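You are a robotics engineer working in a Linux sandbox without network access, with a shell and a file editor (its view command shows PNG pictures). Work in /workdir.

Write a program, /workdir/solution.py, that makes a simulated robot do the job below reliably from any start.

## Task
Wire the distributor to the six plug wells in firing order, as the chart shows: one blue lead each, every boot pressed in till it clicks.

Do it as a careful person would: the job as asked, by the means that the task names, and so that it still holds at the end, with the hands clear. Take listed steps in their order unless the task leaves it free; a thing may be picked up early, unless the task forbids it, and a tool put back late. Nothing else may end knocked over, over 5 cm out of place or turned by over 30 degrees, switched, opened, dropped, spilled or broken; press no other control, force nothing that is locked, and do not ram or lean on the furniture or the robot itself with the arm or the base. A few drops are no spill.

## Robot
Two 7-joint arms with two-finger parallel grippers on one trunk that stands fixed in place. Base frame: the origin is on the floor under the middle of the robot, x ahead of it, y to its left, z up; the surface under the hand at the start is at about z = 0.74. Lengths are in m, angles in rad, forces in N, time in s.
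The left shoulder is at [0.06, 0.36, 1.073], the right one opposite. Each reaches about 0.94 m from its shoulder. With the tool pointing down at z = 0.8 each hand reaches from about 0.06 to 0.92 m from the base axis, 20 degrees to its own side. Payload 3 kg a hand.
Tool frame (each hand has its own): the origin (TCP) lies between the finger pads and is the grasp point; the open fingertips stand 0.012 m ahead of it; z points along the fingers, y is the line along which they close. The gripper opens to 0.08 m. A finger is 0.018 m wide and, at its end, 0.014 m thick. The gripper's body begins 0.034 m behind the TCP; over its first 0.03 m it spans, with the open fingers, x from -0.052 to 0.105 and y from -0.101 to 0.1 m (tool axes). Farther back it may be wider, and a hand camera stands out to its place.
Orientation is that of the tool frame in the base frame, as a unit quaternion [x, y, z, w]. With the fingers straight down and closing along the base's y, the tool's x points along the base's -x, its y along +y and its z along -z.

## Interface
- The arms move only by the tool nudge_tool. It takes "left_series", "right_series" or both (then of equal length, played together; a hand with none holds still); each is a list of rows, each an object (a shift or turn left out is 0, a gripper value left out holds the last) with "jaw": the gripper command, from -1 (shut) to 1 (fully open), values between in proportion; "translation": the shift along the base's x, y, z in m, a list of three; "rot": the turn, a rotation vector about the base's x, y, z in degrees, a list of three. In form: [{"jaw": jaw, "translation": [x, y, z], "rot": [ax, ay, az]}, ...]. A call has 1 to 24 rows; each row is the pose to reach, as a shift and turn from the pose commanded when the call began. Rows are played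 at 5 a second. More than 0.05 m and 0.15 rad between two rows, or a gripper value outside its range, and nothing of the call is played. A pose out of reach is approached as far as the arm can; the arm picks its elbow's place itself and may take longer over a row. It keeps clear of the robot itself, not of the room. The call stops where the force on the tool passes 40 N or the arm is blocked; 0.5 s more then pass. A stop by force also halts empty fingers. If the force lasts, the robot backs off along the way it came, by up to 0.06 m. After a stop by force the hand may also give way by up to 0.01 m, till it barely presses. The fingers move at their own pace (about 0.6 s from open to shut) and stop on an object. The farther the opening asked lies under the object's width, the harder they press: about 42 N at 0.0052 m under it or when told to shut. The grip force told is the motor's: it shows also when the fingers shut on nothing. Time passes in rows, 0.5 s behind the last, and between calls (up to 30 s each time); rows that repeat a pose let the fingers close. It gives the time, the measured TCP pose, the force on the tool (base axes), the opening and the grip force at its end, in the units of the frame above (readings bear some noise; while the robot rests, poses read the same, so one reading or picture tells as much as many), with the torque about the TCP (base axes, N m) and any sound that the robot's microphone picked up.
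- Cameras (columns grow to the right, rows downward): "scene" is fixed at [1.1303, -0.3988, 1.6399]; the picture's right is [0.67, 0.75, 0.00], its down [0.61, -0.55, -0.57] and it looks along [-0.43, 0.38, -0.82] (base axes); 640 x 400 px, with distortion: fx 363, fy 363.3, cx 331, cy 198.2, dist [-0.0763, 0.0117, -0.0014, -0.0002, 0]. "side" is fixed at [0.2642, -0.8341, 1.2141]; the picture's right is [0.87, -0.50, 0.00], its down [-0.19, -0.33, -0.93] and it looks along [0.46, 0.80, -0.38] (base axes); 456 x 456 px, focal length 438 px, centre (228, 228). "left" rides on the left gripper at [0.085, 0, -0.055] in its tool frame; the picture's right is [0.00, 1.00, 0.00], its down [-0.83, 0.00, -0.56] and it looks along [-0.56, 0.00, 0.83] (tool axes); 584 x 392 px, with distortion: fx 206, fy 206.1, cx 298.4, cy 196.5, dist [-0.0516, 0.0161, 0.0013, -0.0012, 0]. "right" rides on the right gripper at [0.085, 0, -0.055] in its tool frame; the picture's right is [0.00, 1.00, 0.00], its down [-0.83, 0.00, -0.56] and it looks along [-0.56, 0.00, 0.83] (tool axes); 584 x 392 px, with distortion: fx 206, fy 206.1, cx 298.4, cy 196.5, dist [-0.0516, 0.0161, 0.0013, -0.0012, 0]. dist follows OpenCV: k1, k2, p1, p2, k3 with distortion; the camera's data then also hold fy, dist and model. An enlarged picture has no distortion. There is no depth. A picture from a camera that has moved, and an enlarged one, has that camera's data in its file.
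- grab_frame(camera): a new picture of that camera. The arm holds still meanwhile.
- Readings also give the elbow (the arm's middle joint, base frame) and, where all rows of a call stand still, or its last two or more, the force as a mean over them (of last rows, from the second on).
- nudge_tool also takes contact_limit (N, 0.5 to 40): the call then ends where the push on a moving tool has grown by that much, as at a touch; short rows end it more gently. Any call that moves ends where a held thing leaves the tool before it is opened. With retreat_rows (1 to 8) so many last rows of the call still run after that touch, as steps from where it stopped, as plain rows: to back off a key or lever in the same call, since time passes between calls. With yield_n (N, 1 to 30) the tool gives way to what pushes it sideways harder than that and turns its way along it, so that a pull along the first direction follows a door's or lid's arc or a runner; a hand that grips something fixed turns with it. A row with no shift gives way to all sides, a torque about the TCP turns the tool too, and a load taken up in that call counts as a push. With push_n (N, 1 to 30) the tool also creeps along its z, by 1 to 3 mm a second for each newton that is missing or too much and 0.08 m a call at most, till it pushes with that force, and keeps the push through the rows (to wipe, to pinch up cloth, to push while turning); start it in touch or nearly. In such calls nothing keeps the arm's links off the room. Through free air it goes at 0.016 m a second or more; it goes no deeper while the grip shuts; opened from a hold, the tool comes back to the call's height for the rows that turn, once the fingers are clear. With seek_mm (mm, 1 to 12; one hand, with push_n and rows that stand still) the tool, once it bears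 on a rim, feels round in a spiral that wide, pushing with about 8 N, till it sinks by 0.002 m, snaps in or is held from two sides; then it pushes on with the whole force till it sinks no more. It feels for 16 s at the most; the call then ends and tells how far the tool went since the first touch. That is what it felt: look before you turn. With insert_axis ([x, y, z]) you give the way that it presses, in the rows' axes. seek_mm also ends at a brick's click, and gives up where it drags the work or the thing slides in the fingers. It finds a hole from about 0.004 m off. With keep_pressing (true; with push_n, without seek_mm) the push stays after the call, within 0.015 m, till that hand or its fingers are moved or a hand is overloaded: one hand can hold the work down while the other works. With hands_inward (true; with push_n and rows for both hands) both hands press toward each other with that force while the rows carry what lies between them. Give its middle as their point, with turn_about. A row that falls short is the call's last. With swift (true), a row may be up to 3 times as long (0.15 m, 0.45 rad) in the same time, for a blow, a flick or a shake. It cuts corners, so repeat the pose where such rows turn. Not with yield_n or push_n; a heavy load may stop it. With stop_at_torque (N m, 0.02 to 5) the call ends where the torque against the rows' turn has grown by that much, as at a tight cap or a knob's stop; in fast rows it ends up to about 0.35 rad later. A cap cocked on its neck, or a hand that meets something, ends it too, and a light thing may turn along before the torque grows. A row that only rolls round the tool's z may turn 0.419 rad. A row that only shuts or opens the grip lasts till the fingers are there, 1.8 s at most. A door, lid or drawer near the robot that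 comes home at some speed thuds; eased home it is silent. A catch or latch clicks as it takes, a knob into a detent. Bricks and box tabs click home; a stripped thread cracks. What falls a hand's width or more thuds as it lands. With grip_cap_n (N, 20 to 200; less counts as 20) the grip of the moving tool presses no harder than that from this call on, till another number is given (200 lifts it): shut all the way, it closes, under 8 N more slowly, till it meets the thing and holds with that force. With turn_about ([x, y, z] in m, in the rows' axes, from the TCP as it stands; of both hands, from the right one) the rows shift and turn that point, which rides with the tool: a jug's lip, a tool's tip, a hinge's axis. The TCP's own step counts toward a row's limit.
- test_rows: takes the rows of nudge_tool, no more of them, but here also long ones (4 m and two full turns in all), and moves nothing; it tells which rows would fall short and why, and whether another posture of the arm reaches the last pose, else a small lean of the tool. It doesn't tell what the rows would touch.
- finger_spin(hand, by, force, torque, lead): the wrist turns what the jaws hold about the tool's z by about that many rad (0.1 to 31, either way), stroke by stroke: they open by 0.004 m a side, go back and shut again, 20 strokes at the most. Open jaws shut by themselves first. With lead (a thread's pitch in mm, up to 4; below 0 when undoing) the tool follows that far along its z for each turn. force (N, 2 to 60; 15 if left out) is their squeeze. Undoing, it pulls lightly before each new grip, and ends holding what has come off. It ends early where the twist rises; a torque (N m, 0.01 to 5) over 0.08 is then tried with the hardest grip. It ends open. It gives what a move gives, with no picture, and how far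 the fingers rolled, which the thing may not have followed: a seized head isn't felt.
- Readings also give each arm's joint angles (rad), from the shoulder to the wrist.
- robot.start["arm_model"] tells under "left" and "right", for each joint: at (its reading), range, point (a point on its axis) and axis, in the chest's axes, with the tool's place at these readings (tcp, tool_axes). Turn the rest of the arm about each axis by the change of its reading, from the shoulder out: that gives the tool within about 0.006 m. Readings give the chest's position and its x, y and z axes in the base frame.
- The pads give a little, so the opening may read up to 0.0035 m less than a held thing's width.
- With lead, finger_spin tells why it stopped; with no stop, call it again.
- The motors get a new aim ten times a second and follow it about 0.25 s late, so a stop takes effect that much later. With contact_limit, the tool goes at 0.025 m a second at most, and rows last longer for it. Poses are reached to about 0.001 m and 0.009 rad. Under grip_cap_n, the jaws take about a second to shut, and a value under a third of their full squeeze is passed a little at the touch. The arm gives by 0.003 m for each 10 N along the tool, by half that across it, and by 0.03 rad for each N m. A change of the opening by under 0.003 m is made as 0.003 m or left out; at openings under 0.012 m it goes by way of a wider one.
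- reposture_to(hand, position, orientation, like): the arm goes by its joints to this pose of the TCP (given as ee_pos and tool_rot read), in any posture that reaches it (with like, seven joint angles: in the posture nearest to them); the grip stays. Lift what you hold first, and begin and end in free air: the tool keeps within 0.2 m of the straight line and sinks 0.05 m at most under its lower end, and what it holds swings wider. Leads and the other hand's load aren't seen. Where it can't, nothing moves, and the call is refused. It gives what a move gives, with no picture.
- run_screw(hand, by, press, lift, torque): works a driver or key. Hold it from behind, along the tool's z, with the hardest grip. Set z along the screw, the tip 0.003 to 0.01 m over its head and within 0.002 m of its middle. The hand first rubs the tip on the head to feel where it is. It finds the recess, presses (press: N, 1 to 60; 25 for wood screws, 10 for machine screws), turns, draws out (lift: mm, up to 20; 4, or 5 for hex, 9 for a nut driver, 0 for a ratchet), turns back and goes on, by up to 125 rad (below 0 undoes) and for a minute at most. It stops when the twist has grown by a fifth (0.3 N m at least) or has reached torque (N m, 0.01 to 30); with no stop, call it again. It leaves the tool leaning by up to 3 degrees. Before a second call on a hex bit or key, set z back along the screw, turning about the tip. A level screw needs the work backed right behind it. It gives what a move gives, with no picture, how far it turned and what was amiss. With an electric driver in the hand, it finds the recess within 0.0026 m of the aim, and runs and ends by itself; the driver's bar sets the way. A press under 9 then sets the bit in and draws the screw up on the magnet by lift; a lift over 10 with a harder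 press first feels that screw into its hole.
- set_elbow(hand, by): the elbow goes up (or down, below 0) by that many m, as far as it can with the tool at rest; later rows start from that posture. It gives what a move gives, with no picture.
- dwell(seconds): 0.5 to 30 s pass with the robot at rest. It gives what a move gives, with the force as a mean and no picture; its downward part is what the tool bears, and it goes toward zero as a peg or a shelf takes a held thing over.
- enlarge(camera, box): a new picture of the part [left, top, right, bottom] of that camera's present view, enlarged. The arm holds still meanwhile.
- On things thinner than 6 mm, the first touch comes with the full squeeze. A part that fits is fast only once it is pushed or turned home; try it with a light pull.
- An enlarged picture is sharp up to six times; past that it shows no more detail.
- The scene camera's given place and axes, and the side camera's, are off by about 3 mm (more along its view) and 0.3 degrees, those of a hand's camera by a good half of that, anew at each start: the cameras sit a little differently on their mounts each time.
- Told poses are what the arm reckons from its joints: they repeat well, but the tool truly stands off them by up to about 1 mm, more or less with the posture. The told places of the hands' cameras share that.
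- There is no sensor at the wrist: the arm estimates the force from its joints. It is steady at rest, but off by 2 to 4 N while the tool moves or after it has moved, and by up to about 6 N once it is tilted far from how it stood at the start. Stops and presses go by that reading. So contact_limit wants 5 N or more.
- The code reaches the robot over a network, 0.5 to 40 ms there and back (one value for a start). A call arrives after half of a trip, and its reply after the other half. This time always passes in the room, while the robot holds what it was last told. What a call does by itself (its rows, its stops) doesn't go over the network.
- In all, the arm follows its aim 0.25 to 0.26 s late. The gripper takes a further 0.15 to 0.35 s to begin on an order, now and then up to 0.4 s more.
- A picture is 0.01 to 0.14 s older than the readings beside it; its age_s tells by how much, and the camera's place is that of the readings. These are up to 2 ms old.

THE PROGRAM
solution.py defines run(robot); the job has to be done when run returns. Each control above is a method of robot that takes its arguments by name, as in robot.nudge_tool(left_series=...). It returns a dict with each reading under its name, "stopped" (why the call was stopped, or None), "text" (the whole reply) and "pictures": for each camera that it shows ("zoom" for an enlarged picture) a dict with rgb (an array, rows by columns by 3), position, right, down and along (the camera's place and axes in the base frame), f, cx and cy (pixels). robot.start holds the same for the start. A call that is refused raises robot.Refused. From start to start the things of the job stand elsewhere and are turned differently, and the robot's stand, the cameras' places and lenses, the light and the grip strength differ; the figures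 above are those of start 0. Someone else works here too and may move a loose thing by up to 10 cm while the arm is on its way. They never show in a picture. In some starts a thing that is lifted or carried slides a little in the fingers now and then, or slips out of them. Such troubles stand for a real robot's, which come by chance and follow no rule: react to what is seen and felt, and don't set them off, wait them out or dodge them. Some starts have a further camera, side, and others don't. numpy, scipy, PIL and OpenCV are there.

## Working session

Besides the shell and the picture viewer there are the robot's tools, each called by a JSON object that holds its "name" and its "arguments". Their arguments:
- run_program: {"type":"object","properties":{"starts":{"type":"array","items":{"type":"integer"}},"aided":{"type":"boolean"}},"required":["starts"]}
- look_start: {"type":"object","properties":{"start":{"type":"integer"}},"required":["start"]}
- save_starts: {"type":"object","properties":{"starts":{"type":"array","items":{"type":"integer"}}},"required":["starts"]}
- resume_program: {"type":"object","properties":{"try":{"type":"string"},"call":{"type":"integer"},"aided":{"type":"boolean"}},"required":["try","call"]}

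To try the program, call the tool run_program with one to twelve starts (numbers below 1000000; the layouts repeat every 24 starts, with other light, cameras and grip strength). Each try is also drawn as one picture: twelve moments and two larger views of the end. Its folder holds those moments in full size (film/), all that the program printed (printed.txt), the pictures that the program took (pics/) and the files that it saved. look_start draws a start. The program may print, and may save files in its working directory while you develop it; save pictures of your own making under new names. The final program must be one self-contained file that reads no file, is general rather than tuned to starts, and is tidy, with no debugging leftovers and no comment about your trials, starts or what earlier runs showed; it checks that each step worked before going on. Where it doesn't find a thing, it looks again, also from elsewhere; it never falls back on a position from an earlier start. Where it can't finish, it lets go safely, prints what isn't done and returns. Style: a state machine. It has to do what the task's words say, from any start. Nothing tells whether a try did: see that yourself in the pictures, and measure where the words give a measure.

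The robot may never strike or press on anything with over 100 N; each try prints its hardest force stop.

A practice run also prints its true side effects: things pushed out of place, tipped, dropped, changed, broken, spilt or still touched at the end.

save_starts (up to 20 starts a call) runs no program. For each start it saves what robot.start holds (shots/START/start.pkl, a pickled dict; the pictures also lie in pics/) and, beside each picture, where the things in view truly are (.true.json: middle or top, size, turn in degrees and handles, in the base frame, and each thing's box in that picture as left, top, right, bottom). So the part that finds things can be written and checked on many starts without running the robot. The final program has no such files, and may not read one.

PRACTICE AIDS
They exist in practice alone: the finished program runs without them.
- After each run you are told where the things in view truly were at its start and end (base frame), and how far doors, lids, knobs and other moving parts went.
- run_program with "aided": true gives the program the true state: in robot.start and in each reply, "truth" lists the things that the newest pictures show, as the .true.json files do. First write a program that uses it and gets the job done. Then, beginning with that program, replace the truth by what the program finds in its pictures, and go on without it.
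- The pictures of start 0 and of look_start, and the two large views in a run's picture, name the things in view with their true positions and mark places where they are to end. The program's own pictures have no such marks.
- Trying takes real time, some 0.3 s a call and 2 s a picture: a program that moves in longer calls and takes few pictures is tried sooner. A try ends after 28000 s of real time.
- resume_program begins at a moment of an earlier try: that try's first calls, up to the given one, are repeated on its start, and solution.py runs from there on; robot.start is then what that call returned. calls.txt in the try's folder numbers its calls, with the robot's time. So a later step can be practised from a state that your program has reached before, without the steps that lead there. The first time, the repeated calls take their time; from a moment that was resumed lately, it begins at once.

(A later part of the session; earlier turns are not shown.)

{"name": "run_program", "arguments": {"starts": [88,89,90,91,92,93,94,95,96,97,98,99]}}

```text
start 88: the program ran to its end; ended at 451 s after 285 calls; force stops 0; side effects: none; picture: runs/026_start88/film.png
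truly, at the start (base frame, m): ignition lead middle [0.482, -0.316, 0.745]; lead boot middle [0.331, -0.306, 0.749], turned -91.0 degrees; lead boot middle [0.632, -0.312, 0.749], turned -91.0 degrees; ignition lead middle [0.516, -0.406, 0.745]; lead boot middle [0.365, -0.416, 0.749], turned -84.0 degrees; lead boot middle [0.665, -0.383, 0.749], turned -84.0 degrees; ignition lead middle [0.588, -0.463, 0.745]; lead boot middle [0.437, -0.462, 0.749], turned -88.0 degrees; lead boot middle [0.738, -0.451, 0.749], turned -88.0 degrees; ignition lead middle [0.498, 0.085, 0.745]; lead boot middle [0.348, 0.083, 0.749], turned -92.0 degrees; lead boot middle [0.648, 0.073, 0.749], turned -92.0 degrees; ignition lead middle [0.495, 0.136, 0.745]; lead boot middle [0.345, 0.138, 0.749], turned -93.0 degrees; lead boot middle [0.645, 0.122, 0.749], turned -93.0 degrees; ignition lead middle [0.559, 0.199, 0.745]
truly, at the end (base frame, m): ignition lead middle [0.488, -0.168, 0.924]; lead boot middle [0.47, -0.239, 0.842], turned -1.0 degrees; lead boot middle [0.49, -0.098, 0.854], turned 63.0 degrees; ignition lead middle [0.567, -0.2, 0.929]; lead boot middle [0.59, -0.239, 0.842], turned 1.0 degrees; lead boot middle [0.53, -0.166, 0.854], turned 53.0 degrees; ignition lead middle [0.562, -0.17, 0.922]; lead boot middle [0.53, -0.238, 0.842], turned 0.0 degrees; lead boot middle [0.569, -0.098, 0.854], turned 53.0 degrees; ignition lead middle [0.551, -0.074, 0.919]; lead boot middle [0.59, -0.002, 0.842], turned 179.0 degrees; lead boot middle [0.491, -0.142, 0.854], turned 126.0 degrees; ignition lead middle [0.561, -0.072, 0.919]; lead boot middle [0.53, -0.001, 0.842], turned -178.0 degrees; lead boot middle [0.569, -0.143, 0.854], turned 114.0 degrees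; ignition lead middle [0.505, -0.034, 0.929]
All six leads are plugged in.

start 89: the program ran to its end; ended at 541 s after 336 calls; force stops 0; side effects: none; picture: runs/026_start89/film.png
truly, at the start (base frame, m): ignition lead middle [0.568, -0.33, 0.75]; lead boot middle [0.484, -0.454, 0.749], turned 147.0 degrees; lead boot middle [0.678, -0.23, 0.749], turned 131.0 degrees; ignition lead middle [0.62, -0.318, 0.745]; lead boot middle [0.469, -0.315, 0.749], turned -90.0 degrees; lead boot middle [0.77, -0.307, 0.749], turned -88.0 degrees; ignition lead middle [0.54, -0.383, 0.745]; lead boot middle [0.393, -0.419, 0.749], turned -74.0 degrees; lead boot middle [0.682, -0.335, 0.749], turned -74.0 degrees; ignition lead middle [0.51, 0.208, 0.745]; lead boot middle [0.359, 0.194, 0.749], turned -89.0 degrees; lead boot middle [0.66, 0.215, 0.749], turned -84.0 degrees; ignition lead middle [0.485, 0.256, 0.745]; lead boot middle [0.335, 0.244, 0.749], turned -88.0 degrees; lead boot middle [0.636, 0.257, 0.749], turned -88.0 degrees; ignition lead middle [0.485, 0.365, 0.745]
truly, at the end (base frame, m): ignition lead middle [0.488, -0.067, 0.924]; lead boot middle [0.47, -0.138, 0.842], turned 1.0 degrees; lead boot middle [0.49, 0.002, 0.854], turned 59.0 degrees; ignition lead middle [0.563, -0.07, 0.922]; lead boot middle [0.53, -0.138, 0.842], turned 2.0 degrees; lead boot middle [0.57, 0.002, 0.854], turned 48.0 degrees; ignition lead middle [0.567, -0.098, 0.929]; lead boot middle [0.59, -0.138, 0.842], turned 1.0 degrees; lead boot middle [0.53, -0.066, 0.854], turned 55.0 degrees; ignition lead middle [0.552, 0.026, 0.919]; lead boot middle [0.59, 0.098, 0.842], turned -174.0 degrees; lead boot middle [0.491, -0.042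, 0.854], turned 116.0 degrees; ignition lead middle [0.561, 0.029, 0.919]; lead boot middle [0.53, 0.099, 0.842], turned -180.0 degrees; lead boot middle [0.569, -0.043, 0.854], turned 115.0 degrees; ignition lead middle [0.506, 0.066, 0.929]
Setback in pick: stopped in row 10 (right hand): the force on the tool changed by as much as was asked; the commanded pose now lies on the row's line, as far along as the tool got
Setback in pick: stopped in row 8 (right hand): the force on the tool changed by as much as was asked; the commanded pose now lies on the row's line, as far along as the tool got
Setback in tow: stopped in row 5 (right hand): the force on the tool changed by as much as was asked; the commanded pose now lies on the row's line, as far along as the tool got
All six leads are plugged in.

start 90: the program ran to its end; ended at 477 s after 305 calls; force stops 0; side effects: none; picture: runs/026_start90/film.png
truly, at the start (base frame, m): ignition lead middle [0.626, -0.354, 0.745]; lead boot middle [0.476, -0.339, 0.749], turned -93.0 degrees; lead boot middle [0.777, -0.357, 0.749], turned -94.0 degrees; ignition lead middle [0.673, -0.451, 0.745]; lead boot middle [0.531, -0.4, 0.749], turned -107.0 degrees; lead boot middle [0.818, -0.489, 0.749], turned -107.0 degrees; ignition lead middle [0.575, -0.489, 0.748]; lead boot middle [0.424, -0.484, 0.75], turned 86.0 degrees; lead boot middle [0.725, -0.504, 0.75], turned 87.0 degrees; ignition lead middle [0.579, 0.089, 0.745]; lead boot middle [0.429, 0.073, 0.749], turned -86.0 degrees; lead boot middle [0.729, 0.093, 0.749], turned -86.0 degrees; ignition lead middle [0.596, 0.145, 0.745]; lead boot middle [0.446, 0.132, 0.749], turned -88.0 degrees; lead boot middle [0.747, 0.145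, 0.749], turned -88.0 degrees; ignition lead middle [0.613, 0.224, 0.745]
truly, at the end (base frame, m): ignition lead middle [0.588, -0.168, 0.924]; lead boot middle [0.57, -0.238, 0.842], turned -1.0 degrees; lead boot middle [0.59, -0.098, 0.854], turned 62.0 degrees; ignition lead middle [0.667, -0.199, 0.929]; lead boot middle [0.69, -0.239, 0.842], turned 0.0 degrees; lead boot middle [0.63, -0.166, 0.854], turned 54.0 degrees; ignition lead middle [0.654, -0.173, 0.922]; lead boot middle [0.63, -0.238, 0.842], turned 150.0 degrees; lead boot middle [0.67, -0.097, 0.854], turned -66.0 degrees; ignition lead middle [0.606, -0.034, 0.929]; lead boot middle [0.57, -0.002, 0.842], turned -179.0 degrees; lead boot middle [0.63, -0.074, 0.854], turned 123.0 degrees; ignition lead middle [0.655, -0.069, 0.92]; lead boot middle [0.63, -0.001, 0.842], turned 180.0 degrees; lead boot middle [0.669, -0.143, 0.854], turned 113.0 degrees; ignition lead middle [0.65, -0.075, 0.92]
Setback in plug_tower: the left hand's grip will not do
All six leads are plugged in.

start 91: the program ran to its end; ended at 542 s after 326 calls; force stops 0; side effects: none; picture: runs/026_start91/film.png
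truly, at the start (base frame, m): ignition lead middle [0.551, -0.249, 0.745]; lead boot middle [0.401, -0.236, 0.749], turned -92.0 degrees; lead boot middle [0.702, -0.25, 0.749], turned -93.0 degrees; ignition lead middle [0.473, -0.223, 0.745]; lead boot middle [0.323, -0.213, 0.749], turned -91.0 degrees; lead boot middle [0.624, -0.22, 0.749], turned -91.0 degrees; ignition lead middle [0.627, -0.372, 0.745]; lead boot middle [0.485, -0.423, 0.749], turned -68.0 degrees; lead boot middle [0.764, -0.31, 0.749], turned -68.0 degrees; ignition lead middle [0.53, 0.209, 0.745]; lead boot middle [0.381, 0.191, 0.749], turned -85.0 degrees; lead boot middle [0.681, 0.215, 0.749], turned -85.0 degrees; ignition lead middle [0.537, 0.274, 0.745]; lead boot middle [0.387, 0.259, 0.749], turned -86.0 degrees; lead boot middle [0.688, 0.278, 0.749], turned -86.0 degrees; ignition lead middle [0.471, 0.338, 0.745]
truly, at the end (base frame, m): ignition lead middle [0.488, -0.068, 0.924]; lead boot middle [0.47, -0.139, 0.842], turned 0.0 degrees; lead boot middle [0.49, 0.002, 0.854], turned 63.0 degrees; ignition lead middle [0.567, -0.098, 0.929]; lead boot middle [0.59, -0.138, 0.842], turned 1.0 degrees; lead boot middle [0.53, -0.066, 0.854], turned 54.0 degrees; ignition lead middle [0.563, -0.069, 0.922]; lead boot middle [0.53, -0.138, 0.842], turned 0.0 degrees; lead boot middle [0.57, 0.003, 0.854], turned 54.0 degrees; ignition lead middle [0.552, 0.026, 0.919]; lead boot middle [0.59, 0.098, 0.842], turned -177.0 degrees; lead boot middle [0.491, -0.042, 0.854], turned 123.0 degrees; ignition lead middle [0.504, 0.067, 0.929]; lead boot middle [0.47, 0.099, 0.842], turned -179.0 degrees; lead boot middle [0.529, 0.026, 0.854], turned 123.0 degrees; ignition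 lead middle [0.561, 0.029, 0.919]
Setback in tow: stopped in row 6 (right hand): the held thing left the tool; the commanded pose is now the measured one
All six leads are plugged in.

start 92: the program ran to its end; ended at 461 s after 285 calls; force stops 0; side effects: none; picture: runs/026_start92/film.png
truly, at the start (base frame, m): ignition lead middle [0.526, -0.158, 0.745]; lead boot middle [0.381, -0.12, 0.749], turned -102.0 degrees; lead boot middle [0.675, -0.183, 0.749], turned -102.0 degrees; ignition lead middle [0.612, -0.263, 0.745]; lead boot middle [0.462, -0.26, 0.749], turned -89.0 degrees; lead boot middle [0.763, -0.254, 0.749], turned -89.0 degrees; ignition lead middle [0.552, -0.342, 0.745]; lead boot middle [0.402, -0.33, 0.749], turned -92.0 degrees; lead boot middle [0.703, -0.341, 0.749], turned -92.0 degrees; ignition lead middle [0.523, 0.225, 0.745]; lead boot middle [0.373, 0.217, 0.749], turned -89.0 degrees; lead boot middle [0.674, 0.221, 0.749], turned -89.0 degrees; ignition lead middle [0.627, 0.289, 0.745]; lead boot middle [0.477, 0.293, 0.749], turned -94.0 degrees; lead boot middle [0.777, 0.272, 0.749], turned -94.0 degrees; ignition lead middle [0.62, 0.379, 0.745]
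truly, at the end (base frame, m): ignition lead middle [0.537, -0.017, 0.924]; lead boot middle [0.52, -0.088, 0.842], turned 0.0 degrees; lead boot middle [0.54, 0.052, 0.854], turned 61.0 degrees; ignition lead middle [0.612, -0.019, 0.922]; lead boot middle [0.58, -0.088, 0.842], turned -1.0 degrees; lead boot middle [0.62, 0.052, 0.854], turned 49.0 degrees; ignition lead middle [0.616, -0.05, 0.929]; lead boot middle [0.64, -0.089, 0.842], turned 0.0 degrees; lead boot middle [0.58, -0.016, 0.854], turned 52.0 degrees; ignition lead middle [0.611, 0.078, 0.919]; lead boot middle [0.58, 0.149, 0.842], turned -179.0 degrees; lead boot middle [0.619, 0.007, 0.854], turned 115.0 degrees; ignition lead middle [0.601, 0.076, 0.919]; lead boot middle [0.64, 0.148, 0.842], turned -175.0 degrees; lead boot middle [0.541, 0.008, 0.854], turned 115.0 degrees; ignition lead middle [0.556, 0.116, 0.929]
All six leads are plugged in.

start 93: the program ran to its end; ended at 498 s after 311 calls; force stops 0; side effects: none; picture: runs/026_start93/film.png
truly, at the start (base frame, m): ignition lead middle [0.624, -0.192, 0.745]; lead boot middle [0.479, -0.236, 0.749], turned -68.0 degrees; lead boot middle [0.769, -0.15, 0.749], turned -79.0 degrees; ignition lead middle [0.588, -0.192, 0.747]; lead boot middle [0.454, -0.122, 0.751], turned -25.0 degrees; lead boot middle [0.723, -0.26, 0.751], turned 150.0 degrees; ignition lead middle [0.596, -0.337, 0.745]; lead boot middle [0.454, -0.285, 0.749], turned -108.0 degrees; lead boot middle [0.741, -0.377, 0.749], turned -108.0 degrees; ignition lead middle [0.642, 0.252, 0.745]; lead boot middle [0.492, 0.243, 0.749], turned -89.0 degrees; lead boot middle [0.793, 0.248, 0.749], turned -89.0 degrees; ignition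 lead middle [0.59, 0.327, 0.745]; lead boot middle [0.44, 0.32, 0.749], turned -90.0 degrees; lead boot middle [0.741, 0.321, 0.749], turned -90.0 degrees; ignition lead middle [0.68, 0.373, 0.745]
truly, at the end (base frame, m): ignition lead middle [0.662, -0.019, 0.922]; lead boot middle [0.63, -0.088, 0.842], turned 0.0 degrees; lead boot middle [0.67, 0.053, 0.854], turned 51.0 degrees; ignition lead middle [0.588, -0.018, 0.924]; lead boot middle [0.57, -0.088, 0.842], turned 1.0 degrees; lead boot middle [0.59, 0.052, 0.854], turned 59.0 degrees; ignition lead middle [0.668, -0.049, 0.929]; lead boot middle [0.69, -0.088, 0.842], turned 1.0 degrees; lead boot middle [0.63, -0.016, 0.854], turned 50.0 degrees; ignition lead middle [0.652, 0.076, 0.919]; lead boot middle [0.69, 0.148, 0.842], turned -180.0 degrees; lead boot middle [0.591, 0.008, 0.854], turned 122.0 degrees; ignition lead middle [0.661, 0.078, 0.919]; lead boot middle [0.63, 0.148, 0.842], turned 180.0 degrees; lead boot middle [0.669, 0.007, 0.854], turned 116.0 degrees; ignition lead middle [0.605, 0.116, 0.929]
All six leads are plugged in.

start 94: the program ran to its end; ended at 453 s after 285 calls; force stops 0; side effects: none; picture: runs/026_start94/film.png
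truly, at the start (base frame, m): ignition lead middle [0.528, -0.127, 0.745]; lead boot middle [0.382, -0.089, 0.749], turned -102.0 degrees; lead boot middle [0.676, -0.152, 0.749], turned -102.0 degrees; ignition lead middle [0.678, -0.199, 0.745]; lead boot middle [0.527, -0.195, 0.749], turned -89.0 degrees; lead boot middle [0.828, -0.19, 0.749], turned -89.0 degrees; ignition lead middle [0.622, -0.267, 0.745]; lead boot middle [0.472, -0.284, 0.749], turned -81.0 degrees; lead boot middle [0.77, -0.237, 0.749], turned -81.0 degrees; ignition lead middle [0.533, 0.277, 0.745]; lead boot middle [0.382, 0.267, 0.749], turned -89.0 degrees; lead boot middle [0.683, 0.275, 0.749], turned -89.0 degrees; ignition lead middle [0.54, 0.348, 0.745]; lead boot middle [0.39, 0.348, 0.749], turned -92.0 degrees; lead boot middle [0.691, 0.336, 0.749], turned -92.0 degrees; ignition lead middle [0.539, 0.438, 0.745]
truly, at the end (base frame, m): ignition lead middle [0.617, 0.002, 0.929]; lead boot middle [0.64, -0.038, 0.842], turned 1.0 degrees; lead boot middle [0.58, 0.034, 0.854], turned 56.0 degrees; ignition lead middle [0.538, 0.033, 0.924]; lead boot middle [0.52, -0.038, 0.842], turned -3.0 degrees; lead boot middle [0.54, 0.102, 0.854], turned 62.0 degrees; ignition lead middle [0.613, 0.031, 0.922]; lead boot middle [0.58, -0.038, 0.842], turned -1.0 degrees; lead boot middle [0.62, 0.103, 0.854], turned 51.0 degrees; ignition lead middle [0.602, 0.126, 0.919]; lead boot middle [0.64, 0.198, 0.842], turned 180.0 degrees; lead boot middle [0.541, 0.058, 0.854], turned 125.0 degrees; ignition lead middle [0.612, 0.128, 0.919]; lead boot middle [0.58, 0.198, 0.842], turned -180.0 degrees; lead boot middle [0.619, 0.057, 0.854], turned 112.0 degrees; ignition lead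 middle [0.555, 0.167, 0.929]
All six leads are plugged in.

start 95: the program ran to its end; ended at 447 s after 285 calls; force stops 0; side effects: none; picture: runs/026_start95/film.png
truly, at the start (base frame, m): ignition lead middle [0.64, -0.216, 0.745]; lead boot middle [0.493, -0.183, 0.749], turned -100.0 degrees; lead boot middle [0.789, -0.236, 0.749], turned -100.0 degrees; ignition lead middle [0.657, -0.304, 0.745]; lead boot middle [0.506, -0.295, 0.749], turned -91.0 degrees; lead boot middle [0.807, -0.3, 0.749], turned -91.0 degrees; ignition lead middle [0.646, -0.41, 0.745]; lead boot middle [0.501, -0.369, 0.749], turned -103.0 degrees; lead boot middle [0.793, -0.438, 0.749], turned -103.0 degrees; ignition lead middle [0.651, 0.204, 0.745]; lead boot middle [0.5, 0.208, 0.749], turned -94.0 degrees; lead boot middle [0.801, 0.187, 0.749], turned -94.0 degrees; ignition lead middle [0.703, 0.268, 0.745]; lead boot middle [0.554, 0.25, 0.749], turned -86.0 degrees; lead boot middle [0.854, 0.274, 0.749], turned -86.0 degrees; ignition lead middle [0.712, 0.347, 0.745]
truly, at the end (base frame, m): ignition lead middle [0.637, -0.067, 0.924]; lead boot middle [0.62, -0.138, 0.842], turned 0.0 degrees; lead boot middle [0.64, 0.002, 0.854], turned 61.0 degrees; ignition lead middle [0.712, -0.069, 0.922]; lead boot middle [0.68, -0.138, 0.842], turned -1.0 degrees; lead boot middle [0.719, 0.002, 0.854], turned 54.0 degrees; ignition lead middle [0.717, -0.099, 0.929]; lead boot middle [0.74, -0.138, 0.842], turned 0.0 degrees; lead boot middle [0.68, -0.066, 0.854], turned 55.0 degrees; ignition lead middle [0.711, 0.028, 0.919]; lead boot middle [0.68, 0.099, 0.842], turned 179.0 degrees; lead boot middle [0.719, -0.043, 0.854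], turned 113.0 degrees; ignition lead middle [0.701, 0.026, 0.919]; lead boot middle [0.74, 0.097, 0.842], turned -179.0 degrees; lead boot middle [0.641, -0.042, 0.854], turned 124.0 degrees; ignition lead middle [0.655, 0.066, 0.929]
All six leads are plugged in.

start 96: the program ran to its end; ended at 455 s after 287 calls; force stops 0; side effects: none; picture: runs/026_start96/film.png
truly, at the start (base frame, m): ignition lead middle [0.716, -0.222, 0.745]; lead boot middle [0.566, -0.231, 0.749], turned -84.0 degrees; lead boot middle [0.865, -0.201, 0.749], turned -84.0 degrees; ignition lead middle [0.717, -0.282, 0.745]; lead boot middle [0.566, -0.28, 0.749], turned -88.0 degrees; lead boot middle [0.867, -0.271, 0.749], turned -88.0 degrees; ignition lead middle [0.767, -0.36, 0.745]; lead boot middle [0.616, -0.367, 0.749], turned -85.0 degrees; lead boot middle [0.916, -0.34, 0.749], turned -85.0 degrees; ignition lead middle [0.717, 0.216, 0.745]; lead boot middle [0.566, 0.212, 0.749], turned -91.0 degrees; lead boot middle [0.867, 0.208, 0.749], turned -91.0 degrees; ignition lead middle [0.709, 0.265, 0.745]; lead boot middle [0.559, 0.249, 0.749], turned -86.0 degrees; lead boot middle [0.86, 0.269, 0.749], turned -86.0 degrees; ignition lead middle [0.724, 0.327, 0.745]
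truly, at the end (base frame, m): ignition lead middle [0.688, -0.068, 0.924]; lead boot middle [0.67, -0.138, 0.842], turned -4.0 degrees; lead boot middle [0.69, 0.002, 0.854], turned 65.0 degrees; ignition lead middle [0.763, -0.069, 0.922]; lead boot middle [0.73, -0.138, 0.842], turned 1.0 degrees; lead boot middle [0.77, 0.002, 0.854], turned 52.0 degrees; ignition lead middle [0.768, -0.099, 0.929]; lead boot middle [0.79, -0.138, 0.842], turned 1.0 degrees; lead boot middle [0.73, -0.066, 0.854], turned 52.0 degrees; ignition lead middle [0.751, 0.026, 0.919]; lead boot middle [0.79, 0.098, 0.842], turned -175.0 degrees; lead boot middle [0.691, -0.042, 0.854], turned 120.0 degrees; ignition lead middle [0.705, 0.066, 0.929]; lead boot middle [0.67, 0.099, 0.842], turned -180.0 degrees; lead boot middle [0.73, 0.026, 0.854], turned 123.0 degrees; ignition lead middle [0.762, 0.027, 0.919]
All six leads are plugged in.

start 97: the program ran to its end; ended at 537 s after 328 calls; force stops 0; side effects: none; picture: runs/026_start97/film.png
truly, at the start (base frame, m): ignition lead middle [0.489, -0.299, 0.745]; lead boot middle [0.338, -0.305, 0.749], turned -88.0 degrees; lead boot middle [0.636, -0.272, 0.749], turned -80.0 degrees; ignition lead middle [0.492, -0.402, 0.745]; lead boot middle [0.347, -0.361, 0.749], turned -100.0 degrees; lead boot middle [0.637, -0.445, 0.749], turned -112.0 degrees; ignition lead middle [0.605, -0.319, 0.749]; lead boot middle [0.465, -0.262, 0.749], turned -107.0 degrees; lead boot middle [0.746, -0.371, 0.749], turned -115.0 degrees; ignition lead middle [0.508, 0.137, 0.745]; lead boot middle [0.359, 0.117, 0.749], turned -87.0 degrees; lead boot middle [0.658, 0.157, 0.749], turned -78.0 degrees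; ignition lead middle [0.478, 0.221, 0.745]; lead boot middle [0.327, 0.212, 0.749], turned -89.0 degrees; lead boot middle [0.628, 0.218, 0.749], turned -89.0 degrees; ignition lead middle [0.614, 0.254, 0.745]
truly, at the end (base frame, m): ignition lead middle [0.562, -0.12, 0.922]; lead boot middle [0.53, -0.189, 0.842], turned 0.0 degrees; lead boot middle [0.57, -0.048, 0.854], turned 47.0 degrees; ignition lead middle [0.567, -0.149, 0.929]; lead boot middle [0.59, -0.189, 0.842], turned 0.0 degrees; lead boot middle [0.53, -0.116, 0.854], turned 51.0 degrees; ignition lead middle [0.488, -0.118, 0.924]; lead boot middle [0.47, -0.188, 0.842], turned -4.0 degrees; lead boot middle [0.49, -0.048, 0.854], turned 62.0 degrees; ignition lead middle [0.551, -0.024, 0.92]; lead boot middle [0.59, 0.048, 0.842], turned 180.0 degrees; lead boot middle [0.491, -0.092, 0.854], turned 126.0 degrees; ignition lead middle [0.56, -0.023, 0.919]; lead boot middle [0.53, 0.049, 0.842], turned -179.0 degrees; lead boot middle [0.569, -0.093, 0.854], turned 113.0 degrees; ignition lead middle [0.505, 0.016, 0.929]
Setback in pick: stopped in row 7 (right hand): the held thing left the tool; the commanded pose is now the measured one
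All six leads are plugged in.

start 98: the program ran to its end; ended at 459 s after 292 calls; force stops 0; side effects: none; picture: runs/026_start98/film.png
truly, at the start (base frame, m): ignition lead middle [0.694, -0.263, 0.746]; lead boot middle [0.544, -0.242, 0.75], turned -97.0 degrees; lead boot middle [0.844, -0.274, 0.75], turned -97.0 degrees; ignition lead middle [0.752, -0.291, 0.745]; lead boot middle [0.608, -0.334, 0.749], turned -71.0 degrees; lead boot middle [0.892, -0.236, 0.749], turned -71.0 degrees; ignition lead middle [0.751, -0.442, 0.745]; lead boot middle [0.6, -0.448, 0.749], turned -85.0 degrees; lead boot middle [0.9, -0.424, 0.749], turned -85.0 degrees; ignition lead middle [0.709, 0.152, 0.745]; lead boot middle [0.56, 0.13, 0.749], turned -84.0 degrees; lead boot middle [0.859, 0.162, 0.749], turned -84.0 degrees; ignition lead middle [0.681, 0.256, 0.745]; lead boot middle [0.547, 0.187, 0.749], turned -65.0 degrees; lead boot middle [0.819, 0.313, 0.755], turned -65.0 degrees; ignition lead middle [0.791, 0.315, 0.745]
truly, at the end (base frame, m): ignition lead middle [0.767, -0.15, 0.929]; lead boot middle [0.79, -0.188, 0.842], turned 22.0 degrees; lead boot middle [0.729, -0.116, 0.854], turned 32.0 degrees; ignition lead middle [0.688, -0.117, 0.924]; lead boot middle [0.67, -0.188, 0.842], turned -4.0 degrees; lead boot middle [0.69, -0.048, 0.854], turned 63.0 degrees; ignition lead middle [0.763, -0.119, 0.922]; lead boot middle [0.73, -0.188, 0.842], turned 0.0 degrees; lead boot middle [0.77, -0.047, 0.854], turned 50.0 degrees; ignition lead middle [0.752, -0.024, 0.919]; lead boot middle [0.79, 0.048, 0.842], turned -176.0 degrees; lead boot middle [0.691, -0.092, 0.854], turned 119.0 degrees; ignition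 lead middle [0.762, -0.022, 0.919]; lead boot middle [0.73, 0.049, 0.842], turned -176.0 degrees; lead boot middle [0.769, -0.093, 0.854], turned 111.0 degrees; ignition lead middle [0.705, 0.016, 0.929]
All six leads are plugged in.

start 99: the program ran to its end; ended at 457 s after 285 calls; force stops 0; side effects: none; picture: runs/026_start99/film.png
truly, at the start (base frame, m): ignition lead middle [0.596, -0.238, 0.745]; lead boot middle [0.446, -0.257, 0.749], turned -80.0 degrees; lead boot middle [0.743, -0.207, 0.749], turned -80.0 degrees; ignition lead middle [0.627, -0.32, 0.745]; lead boot middle [0.477, -0.311, 0.749], turned -91.0 degrees; lead boot middle [0.778, -0.316, 0.749], turned -91.0 degrees; ignition lead middle [0.679, -0.378, 0.745]; lead boot middle [0.529, -0.359, 0.749], turned -95.0 degrees; lead boot middle [0.829, -0.384, 0.749], turned -95.0 degrees; ignition lead middle [0.585, 0.215, 0.745]; lead boot middle [0.435, 0.209, 0.749], turned -90.0 degrees; lead boot middle [0.736, 0.209, 0.749], turned -90.0 degrees; ignition lead middle [0.654, 0.247, 0.745]; lead boot middle [0.503, 0.256, 0.749], turned -96.0 degrees; lead boot middle [0.803, 0.225, 0.749], turned -96.0 degrees; ignition lead middle [0.618, 0.348, 0.745]
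truly, at the end (base frame, m): ignition lead middle [0.588, -0.066, 0.924]; lead boot middle [0.57, -0.138, 0.842], turned 0.0 degrees; lead boot middle [0.59, 0.002, 0.854], turned 64.0 degrees; ignition lead middle [0.662, -0.069, 0.922]; lead boot middle [0.63, -0.138, 0.842], turned -2.0 degrees; lead boot middle [0.669, 0.002, 0.854], turned 54.0 degrees; ignition lead middle [0.667, -0.099, 0.929]; lead boot middle [0.69, -0.138, 0.842], turned 0.0 degrees; lead boot middle [0.63, -0.066, 0.854], turned 55.0 degrees; ignition lead middle [0.661, 0.027, 0.919]; lead boot middle [0.63, 0.099, 0.842], turned -179.0 degrees; lead boot middle [0.669, -0.043, 0.854], turned 117.0 degrees; ignition lead middle [0.651, 0.026, 0.919]; lead boot middle [0.69, 0.098, 0.842], turned -177.0 degrees; lead boot middle [0.591, -0.042, 0.854], turned 121.0 degrees; ignition lead middle [0.604, 0.065, 0.929]
All six leads are plugged in.
```

```bash
cd /workdir && ls && cmp solution.py sol_final1.py && wc -l solution.py && ls runs | tail -15 && ls runs/026_start89
```

```text
__pycache__
base.py
build.sh
catches.pkl
dev.py
e1.py
e2.py
ed.py
exp.py
fitblock.py
hook1.txt
hook2.txt
kin.py
layouts.pkl
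lg.sh
lib_dev.py
pics
rep.sh
rep2.sh
rep3.sh
runs
shots
show.py
sol_015.py
sol_019.py
sol_024_hook.py
sol_final1.py
solution.py
src
src_v1
src_v2
src_v3
start0
t1.py
t10.py
t2.py
t20.py
t20.txt
t20a.txt
t20b.txt
t21.py
t22.py
t23.py
t24.py
t25.py
t26.py
t27.py
t28.py
t29.py
t3.py
t30.py
t31.py
t4.py
t5.py
t6.py
t7.py
t8.py
t9.py
v
1267 solution.py
025_start85
025_start86
025_start87
026_start88
026_start89
026_start90
026_start91
026_start92
026_start93
026_start94
026_start95
026_start96
026_start97
026_start98
026_start99
calls.txt
film
film.png
pics
printed.txt
solution.py
```

```bash
cd /workdir && sed -n 1,420p solution.py
```

```text
"""Wires the distributor to the six plug wells, one lead after the other.

The hand on the well's side lifts a lead by one boot and the other hand takes the
hanging end out of the air. That end goes into the tower, the first into the well.
"""
from collections import Counter
from contextlib import suppress
from itertools import combinations, product

import cv2
import numpy as np
from scipy.optimize import least_squares
from scipy.spatial.transform import Rotation

X, Y, Z = np.eye(3)
HANDS = ("left", "right")
SIDE = {"left": 1.0, "right": -1.0}
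OTHER = {"left": "right", "right": "left"}
FINGERS_DOWN = np.diag([-1.0, 1.0, -1.0])
CAMERA_AT = np.array([0.085, 0.0, -0.055])
TABLE_Z = 0.74
WORK_AREA = np.array([0.6, 0.0, TABLE_Z])  # the middle of what the arms reach on the table

# The chart: towers clockwise from the yellow one, wells 1-3 right and 4-6 left.
FIRING_ORDER = (1, 4, 2, 5, 3, 6)

# The tester, from the middle of its foot.
BLOCK_HALF = np.array([0.093, 0.175])
BLOCK_HEIGHT = 0.046
BOLT_TAB = np.array([0.02, 0.04, 0.006])  # one at the middle of each long side
CAP_RADIUS, CAP_HEIGHT = 0.065, 0.082
TOWER_RING, TOWER_HEIGHT = 0.046, 0.102
WELLS = {n + 1: np.array([0.06 * (n % 3 - 1), 0.118 if n > 2 else -0.118, 0.09]) for n in range(6)}
HOLE_RADIUS, SOCKET_RADIUS = 0.0045, 0.012

# The chart's board, which leans back, and the red disc on it.
CHART_HALF_WIDTH, CHART_SLANT, CHART_LEAN = 0.2125, 0.3, 30
DISC_UP, DISC_RADIUS = 0.127, 0.071

# A boot, along its axis from its middle toward the pin.
TIP, FACE, TAIL = 0.0245, 0.0116, -0.0246
PIN_RADIUS, BOOT_RADIUS, NECK_RADIUS, CABLE_RADIUS = 0.0039, 0.009, 0.005, 0.0029
PLUG_DEPTH, CABLE_LENGTH = 0.013, 0.255


def unit(v):
    v = np.asarray(v, float)
    return v / np.maximum(np.linalg.norm(v, axis=-1, keepdims=True), 1e-9)


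def turn(axis, degrees):
    return Rotation.from_rotvec(unit(axis) * np.radians(degrees)).as_matrix()


def angle_between(a, b):
    return np.degrees(np.arccos(np.clip(np.sum(unit(a) * unit(b), -1), -1, 1)))


def ramp(value, low, high):
    return np.clip((value - low) / (high - low), 0, 1)


def grid(*axes):
    return np.stack(np.meshgrid(*axes, indexing="ij"), -1)


def distance(a, b):
    return np.linalg.norm(np.asarray(a) - b, axis=-1)


def frame(first, second):
    """Right-handed axes: one along the first direction, the next as near as can be to the second."""
    third = unit(np.cross(first, second))
    return np.stack([unit(first), np.cross(third, unit(first)), third], 1)


class Pose:
    """The place and axes of a tool."""

    def __init__(self, position, axes):
        self.position, self.axes = np.array(position, float), axes

    def shifted(self, by):
        return Pose(self.position + by, self.axes)

    def backed(self, by):
        return self.shifted(-by * self.axes[:, 2])

    def raised(self, height):
        return self.shifted(Z * max(height - self.position[2], 0))

    def to_base(self, points):
        return self.position + points @ self.axes.T

    def to_tool(self, points):
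        return (points - self.position) @ self.axes

    def turn_to(self, other):
        return Rotation.from_matrix(other.axes @ self.axes.T).as_rotvec()

    def toward(self, other, share):
        return Pose(self.position + share * (other.position - self.position),
                    Rotation.from_rotvec(share * self.turn_to(other)).as_matrix() @ self.axes)


# ---------------------------------------------------------------- pictures

class View:
    """A picture with its camera's place, corrected for the mounting error."""

    def __init__(self, picture, mount=np.zeros(6), gains=np.ones(3)):
        self.picture = picture
        self.place(mount)
        self.rgb = cv2.GaussianBlur(picture["rgb"].astype(np.float32), (0, 0), 0.7) * gains.astype(np.float32)
        r, g, b = self.rgb.transpose(2, 0, 1)
        total = r + g + b + 20
        self.grey = (r + g + b) / 3
        self.blue = ramp((b - r) / total, 0.17, 0.31)
        self.brass = ramp((g - b) / total, 0.045, 0.11) * ramp((r - g) / total, 0.0, 0.04)
        self.red = ramp((r - g) / total, 0.08, 0.18) * (1 - self.brass)
        self.shade = -np.log(self.grey + 8)

    def place(self, mount):
        axes = np.stack([self.picture[k] for k in ("right", "down", "along")], 1)
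        self.position = self.picture["position"] + axes @ mount[:3]
        self.axes = axes @ Rotation.from_rotvec(mount[3:]).as_matrix()

    def project(self, points):
        p = self.picture
        local = (np.asarray(points) - self.position) @ self.axes
        depth = np.maximum(local[..., 2], 1e-3)
        x, y = local[..., 0] / depth, local[..., 1] / depth
        if "dist" in p:
            k1, k2, p1, p2, k3 = p["dist"]
            r = np.minimum(x * x + y * y, 4.0)
            gain = 1 + k1 * r + k2 * r ** 2 + k3 * r ** 3
            x, y = (x * gain + 2 * p1 * x * y + p2 * (r + 2 * x * x),
                    y * gain + p1 * (r + 2 * y * y) + 2 * p2 * x * y)
        return np.stack([p["f"] * x + p["cx"], p.get("fy", p["f"]) * y + p["cy"]], -1)

    def rays(self, pixels):
        """Lines of sight of an enlarged picture, which has no distortion."""
        p = self.picture
        xy = (np.asarray(pixels, float) - [p["cx"], p["cy"]]) / p["f"]
        return unit(np.concatenate([xy, np.ones_like(xy[..., :1])], -1) @ self.axes.T)

    def shows(self, points, border=0):
        uv = self.project(points)
        return np.all((uv >= border) & (uv <= np.array(self.grey.shape[::-1]) - 1 - border), -1)

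    def sample(self, image, points):
        """The image's values where a two-dimensional array of points appears."""
        uv = np.clip(self.project(points), -1e4, 1e4).astype(np.float32)
        return cv2.remap(image, uv[..., 0], uv[..., 1], cv2.INTER_LINEAR, borderMode=cv2.BORDER_REPLICATE)


def white_gains(picture):
    """Channel gains that make the mostly grey workshop neutral."""
    rgb = picture["rgb"].reshape(-1, 3).astype(float) + 1
    grey = rgb.mean(1, keepdims=True)
    return np.median((grey / rgb)[(grey[:, 0] > 40) & (grey[:, 0] < 230)], 0)


def level_patch(centre, half, step):
    """A level square of points round a centre."""
    ticks = np.arange(-round(half / step), round(half / step) + 1) * step
    return centre + grid(ticks, ticks, [0.0])[:, :, 0]


# ---------------------------------------------------------------- the tester

class Tester:
    """The block's foot, its turn, and the bearing of the yellow tower (degrees)."""

    def __init__(self, foot, yaw, first_tower):
        self.foot, self.yaw, self.first_tower = np.array(foot, float), yaw, first_tower
        self.axes = turn(Z, yaw)

    def well(self, number):
        return self.foot + self.axes @ WELLS[number]

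    def tower(self, number):
        bearing = self.first_tower - 60 * FIRING_ORDER.index(number)
        return self.foot + turn(Z, bearing) @ X * TOWER_RING + Z * TOWER_HEIGHT

    def sockets(self):
        return np.array([self.tower(n) for n in WELLS] + [self.well(n) for n in WELLS])


def cap_candidates(views):
    """Places where the pictures agree on a red disc of the cap's size, best first."""
    step = 0.003
    points = level_patch(WORK_AREA + Z * CAP_HEIGHT, 0.42, step)
    radius = np.linalg.norm(level_patch(np.zeros(3), 1.4 * CAP_RADIUS, step), axis=-1)
    disc, ring = radius < CAP_RADIUS, (radius > 1.1 * CAP_RADIUS) & (radius < 1.4 * CAP_RADIUS)
    kernel = disc / disc.sum() - ring / ring.sum()
    votes = np.zeros(points.shape[:2], np.float32)
    for view in views:
        red = view.sample(view.red, points) * view.shows(points)
        votes += np.maximum(cv2.filter2D(red, -1, kernel), 0) ** 2
    found = []
    while votes.max() > 0.1 and len(found) < 3:
        best = points[np.unravel_index(votes.argmax(), votes.shape)]
        found.append(np.array([best[0], best[1], TABLE_Z]))
        votes[np.linalg.norm(points - best, axis=-1) < 0.09] = 0
    return found


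def hole_response(view, points, step):
    """How much each point of a level patch looks like the middle of a socket's hole."""
    offset = (np.linalg.norm(level_patch(np.zeros(3), 0.007, step), axis=-1) - HOLE_RADIUS) / max(step, 0.0004)
    weight = np.exp(-offset ** 2 / 2)
    kernel = weight * (offset - np.average(offset, weights=weight))
    response = cv2.filter2D(-view.sample(view.shade, points), -1, kernel / np.abs(kernel).sum())
    return response * view.shows(points, 8)


def match_tester(view, foot):
    """The tester near a guessed foot, from the pattern of its twelve holes, or None."""
    step, reach, half = 0.001, 45, 200

    def best_fit(height, patterns):
        response = hole_response(view, level_patch(foot + Z * height, half * step, step), step)
        response = cv2.dilate(np.clip(response, 0, 0.15), np.ones((3, 3), np.uint8))
        response = cv2.GaussianBlur(response, (0, 0), 0.8)
        sums = np.array([sum(response[i - reach:i + reach + 1, j - reach:j + reach + 1]
                             for i, j in np.rint(pattern[:, :2] / step).astype(int) + half)
                         for pattern in patterns])
        return sums / 6

    yaws, bearings = np.arange(-45, 45, 0.5), np.arange(0, 60, 1.5)
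    wells = best_fit(WELLS[1][2], [np.array(list(WELLS.values())) @ turn(Z, yaw).T for yaw in yaws])
    towers = best_fit(TOWER_HEIGHT, [np.array([turn(Z, b + 60 * k) @ X * TOWER_RING for k in range(6)])
                                     for b in bearings])
    both = wells.max(0) + towers.max(0)
    i, j = np.unravel_index(both.argmax(), both.shape)
    if wells[:, i, j].max() < 0.07:
        return None
    foot = foot + np.array([i - reach, j - reach, 0]) * step
    six = bearings[towers[:, i, j].argmax()] + 60 * np.arange(6)
    rim = np.array([turn(Z, a) @ X * 0.008 for a in range(0, 360, 20)])
    tops = np.array([foot + turn(Z, b) @ X * TOWER_RING + Z * TOWER_HEIGHT for b in six])
    yellow = view.sample(view.brass, np.concatenate([tops[:, None] + rim, tops[:, None] + rim - 0.008 * Z], 1)).mean(1)
    if yellow.max() < 0.2 + np.sort(yellow)[-2]:
        return None
    return Tester(foot, yaws[wells[:, i, j].argmax()], six[yellow.argmax()])


def hole_pixels(view, tester):
    """The socket holes that a picture shows clearly: (socket index, pixel)."""
    step, found = 0.0002, []
    for index, socket in enumerate(tester.sockets()):
        points = level_patch(socket, 0.014, step)
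        response = hole_response(view, points, step)[35:-35, 35:-35]
        if response.max() > 0.1:
            i, j = np.unravel_index(response.argmax(), response.shape)
            found.append((index, view.project(points[i + 35, j + 35])))
    return found


def looks_empty(view, socket):
    """Whether the light ring round a socket's hole shows, which a seated boot would cover."""
    red = np.ascontiguousarray(view.rgb[..., 0])
    ring = socket + np.array([[turn(Z, a) @ X * 0.007 for a in range(0, 360, 30)]])
    return np.median(view.sample(red, ring)) > 0.7 * np.percentile(red, 75)


def calibrate(tester, sightings):
    """Fits the tester and both hand cameras' mounting errors to (hand, view, holes) sightings."""

    def unpack(v):
        return (Tester(tester.foot + v[:3], tester.yaw + np.degrees(v[3]), tester.first_tower + np.degrees(v[4])),
                {"left": v[5:11], "right": v[11:17]})

    def residuals(v):
        fitted, mounts = unpack(v)
        sockets = fitted.sockets()
        errors = [[(fitted.foot[2] - TABLE_Z) / 0.0003]]
        for hand, view, holes in sightings:
            view.place(mounts[hand])
            for index, pixel in holes:
                scale = np.linalg.norm(sockets[index] - view.position) / view.picture["f"]
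                errors.append((view.project(sockets[index]) - pixel) * scale / 0.0005)
        errors += [mount / np.repeat([0.0015, 0.002], 3) for mount in mounts.values()]
        return np.concatenate(errors)

    return unpack(least_squares(residuals, np.zeros(17), loss="soft_l1", x_scale=0.001).x)


def find_chart(view, foot):
    """Points all over the chart's board, which stands behind the tester; none if it is not seen."""

    def on_board(across_and_up):
        return np.reshape(across_and_up, (-1, 2)) @ [Y, turn(Y, CHART_LEAN) @ Z]

    def border(grow):
        sides = grid([-CHART_HALF_WIDTH - grow, CHART_HALF_WIDTH + grow], np.linspace(0.03, 0.21, 5))
        return np.concatenate([on_board(sides), on_board(grid(np.linspace(-0.19, 0.19, 10), [-grow]))])

    def circle(radius):
        return on_board([(turn(Z, a) @ X * radius)[:2] + [0, DISC_UP] for a in range(0, 360, 30)])

    places = foot + grid(np.arange(0.1, 0.36, 0.006), np.arange(-0.25, 0.25, 0.006), [0]).reshape(-1, 1, 3)
    fits = []
    for yaw in range(-36, 37, 2):
        axes = turn(Z, yaw)
        outside, inside = (view.sample(view.shade, places + border(grow) @ axes.T) for grow in (0.007, -0.007))
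        disc, rim = (view.sample(view.red, places + circle(DISC_RADIUS + grow) @ axes.T) for grow in (-0.006, 0.008))
        scores = np.tanh((outside - inside) / 0.3).mean(1) + (disc - rim).mean(1)
        fits.append((scores.max(), places[scores.argmax()], axes))
    score, place, axes = max(fits, key=lambda fit: fit[0])
    board = grid(np.linspace(-CHART_HALF_WIDTH, CHART_HALF_WIDTH, 36), np.linspace(0, CHART_SLANT, 24))
    return place + on_board(board) @ axes.T if score > 0.9 else []


# ---------------------------------------------------------------- boots

class Boot:
    """A boot's middle, the direction of its pin, and how well the pictures bore it out."""

    def __init__(self, centre, axis, score=0.0):
        self.centre, self.axis, self.score = np.array(centre, float), unit(axis), score

    def at(self, station):
        return self.centre + station * self.axis

    def spine(self):
        return self.at(np.linspace(TAIL + 0.006, TIP - 0.006, 6)[:, None])

    def to_base(self, pose):
        return Boot(pose.to_base(self.centre), pose.axes @ self.axis, self.score)

    def to_tool(self, pose):
        return Boot(pose.to_tool(self.centre), self.axis @ pose.axes, self.score)


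def outline(*rows):
    """Mirrors rows of outline points to both sides of the axis."""
    rows = np.array(rows, float)
    return np.concatenate([rows, rows * [1, -1, 1, 1, -1, 1, 1]])


# Outline points by colour: station, offset across, bulge along the axis of a rim seen with the
# pin toward / away from the camera, outward normal (across, along), weight.
BOOT_OUTLINE = {
    "brass": outline(*[(s, PIN_RADIUS, 0, 0, 1, 0, 1) for s in (0.016, 0.019, 0.022)],
                     (TIP, 0.0012, 0.003, 0.003, 0, 1, 1.2),
                     (FACE, 0.0012, -PIN_RADIUS, 0.008, 0, -1, 1)),
    "shade": outline(*[(s, 0.0094, 0, 0, 1, 0, 0.6) for s in (0.008, 0.003, -0.003, -0.009)],
                     (FACE, 0.0062, 0.0055, 0.0055, 0, 1, 0.6),
                     (-0.017, 0.0081, 0, 0, 0.93, -0.38, 0.6),
                     (-0.022, 0.006, 0, 0, 0.93, -0.38, 0.6)),
    "blue": outline((TAIL, 0.001, -NECK_RADIUS, CABLE_RADIUS, 0, 1, 2),
                    *[(s, CABLE_RADIUS, 0, 0, 1, 0, 1) for s in (-0.028, -0.032)]),
}


def outline_match(view, centres, axes, gap):
    """For many poses at once: how well colours change across the boot's outline, up to 1."""
    total = weights = 0
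    for colour, rows in BOOT_OUTLINE.items():
        station, offset, toward, away, out_across, out_along, weight = rows.T
        spine = centres[:, None] + station[:, None] * axes[:, None]
        sight = unit(spine - view.position)
        across = unit(np.cross(axes[:, None], sight))
        along = np.cross(sight, across)
        facing = -np.sum(axes[:, None] * sight, -1)
        edge = spine + offset[:, None] * across + np.where(facing > 0, toward * facing, -away * facing)[..., None] * along
        normal = out_across[:, None] * across + out_along[:, None] * along
        image = getattr(view, colour)
        for reach in (gap, gap / 2):
            step = view.sample(image, edge - reach * normal) - view.sample(image, edge + reach * normal)
            total = total + (np.tanh(step / 0.3) if colour == "shade" else step) @ weight
            weights += weight.sum()
    return total / weights


def agreement(views, boot, gap):
    return np.mean([outline_match(view, boot.centre[None], boot.axis[None], gap) for view in views])


def fit_boot(views, guess, shift=0.004, swing=15.0, penalty=None):
    """Refines a boot's pose by a shrinking random search; penalty(centres, axes) holds what is known."""
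    rng = np.random.default_rng(0)
    origin = np.r_[guess.centre, guess.axis * 0.025]
    spread = np.diag(np.repeat([shift, np.radians(swing) * 0.025], 3) ** 2)
    for gap in np.geomspace(max(shift, 0.002), 0.0008, 14):
        trials = rng.multivariate_normal(origin, spread, 240)
        trials[:, 3:] = unit(trials[:, 3:]) * 0.025
        centres, axes = trials[:, :3], unit(trials[:, 3:])
        scores = np.mean([outline_match(view, centres, axes, gap) for view in views], 0)
        if penalty:
            scores -= penalty(centres, axes)
        best = trials[np.argsort(-scores)[:24]]
        spread = 0.3 * spread + 0.7 * (best - origin).T @ (best - origin) / len(best) + 1e-9 * np.eye(6)
        origin = best.mean(0)
    boot = Boot(origin[:3], origin[3:])
    boot.score = agreement(views, boot, 0.002)
    return boot


def fit_lying_boot(view, boot):
    """Refines a boot in one close picture, keeping to its known height and slope."""
    return fit_boot([view], boot, 0.003, 6, lambda centres, axes: (
        ((centres[:, 2] - boot.centre[2]) / 0.003) ** 2 + ((axes[:, 2] - boot.axis[2]) / 0.15) ** 2))


def fit_held_boot(views, pose, boot):
    """Refines a boot that lies between the pads of a hand."""
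    across = pose.axes[:, 1]
    return fit_boot(views, boot, 0.004, 10, lambda centres, axes: (
        ((centres - pose.position) @ across / 0.004) ** 2 + (axes @ across / 0.2) ** 2))


def fit_slid_boot(views, pose, boot):
    """Refines a held boot that may have slid along itself but has kept its tilt."""
    aside = np.cross(pose.axes[:, 1], boot.axis)
    return fit_boot(views, boot, 0.004, 3, lambda centres, axes: (
        ((centres - pose.position) @ pose.axes[:, 1] / 0.004) ** 2 + ((centres - boot.centre) @ aside / 0.006) ** 2
        + (angle_between(axes, boot.axis) / 10) ** 2))
```

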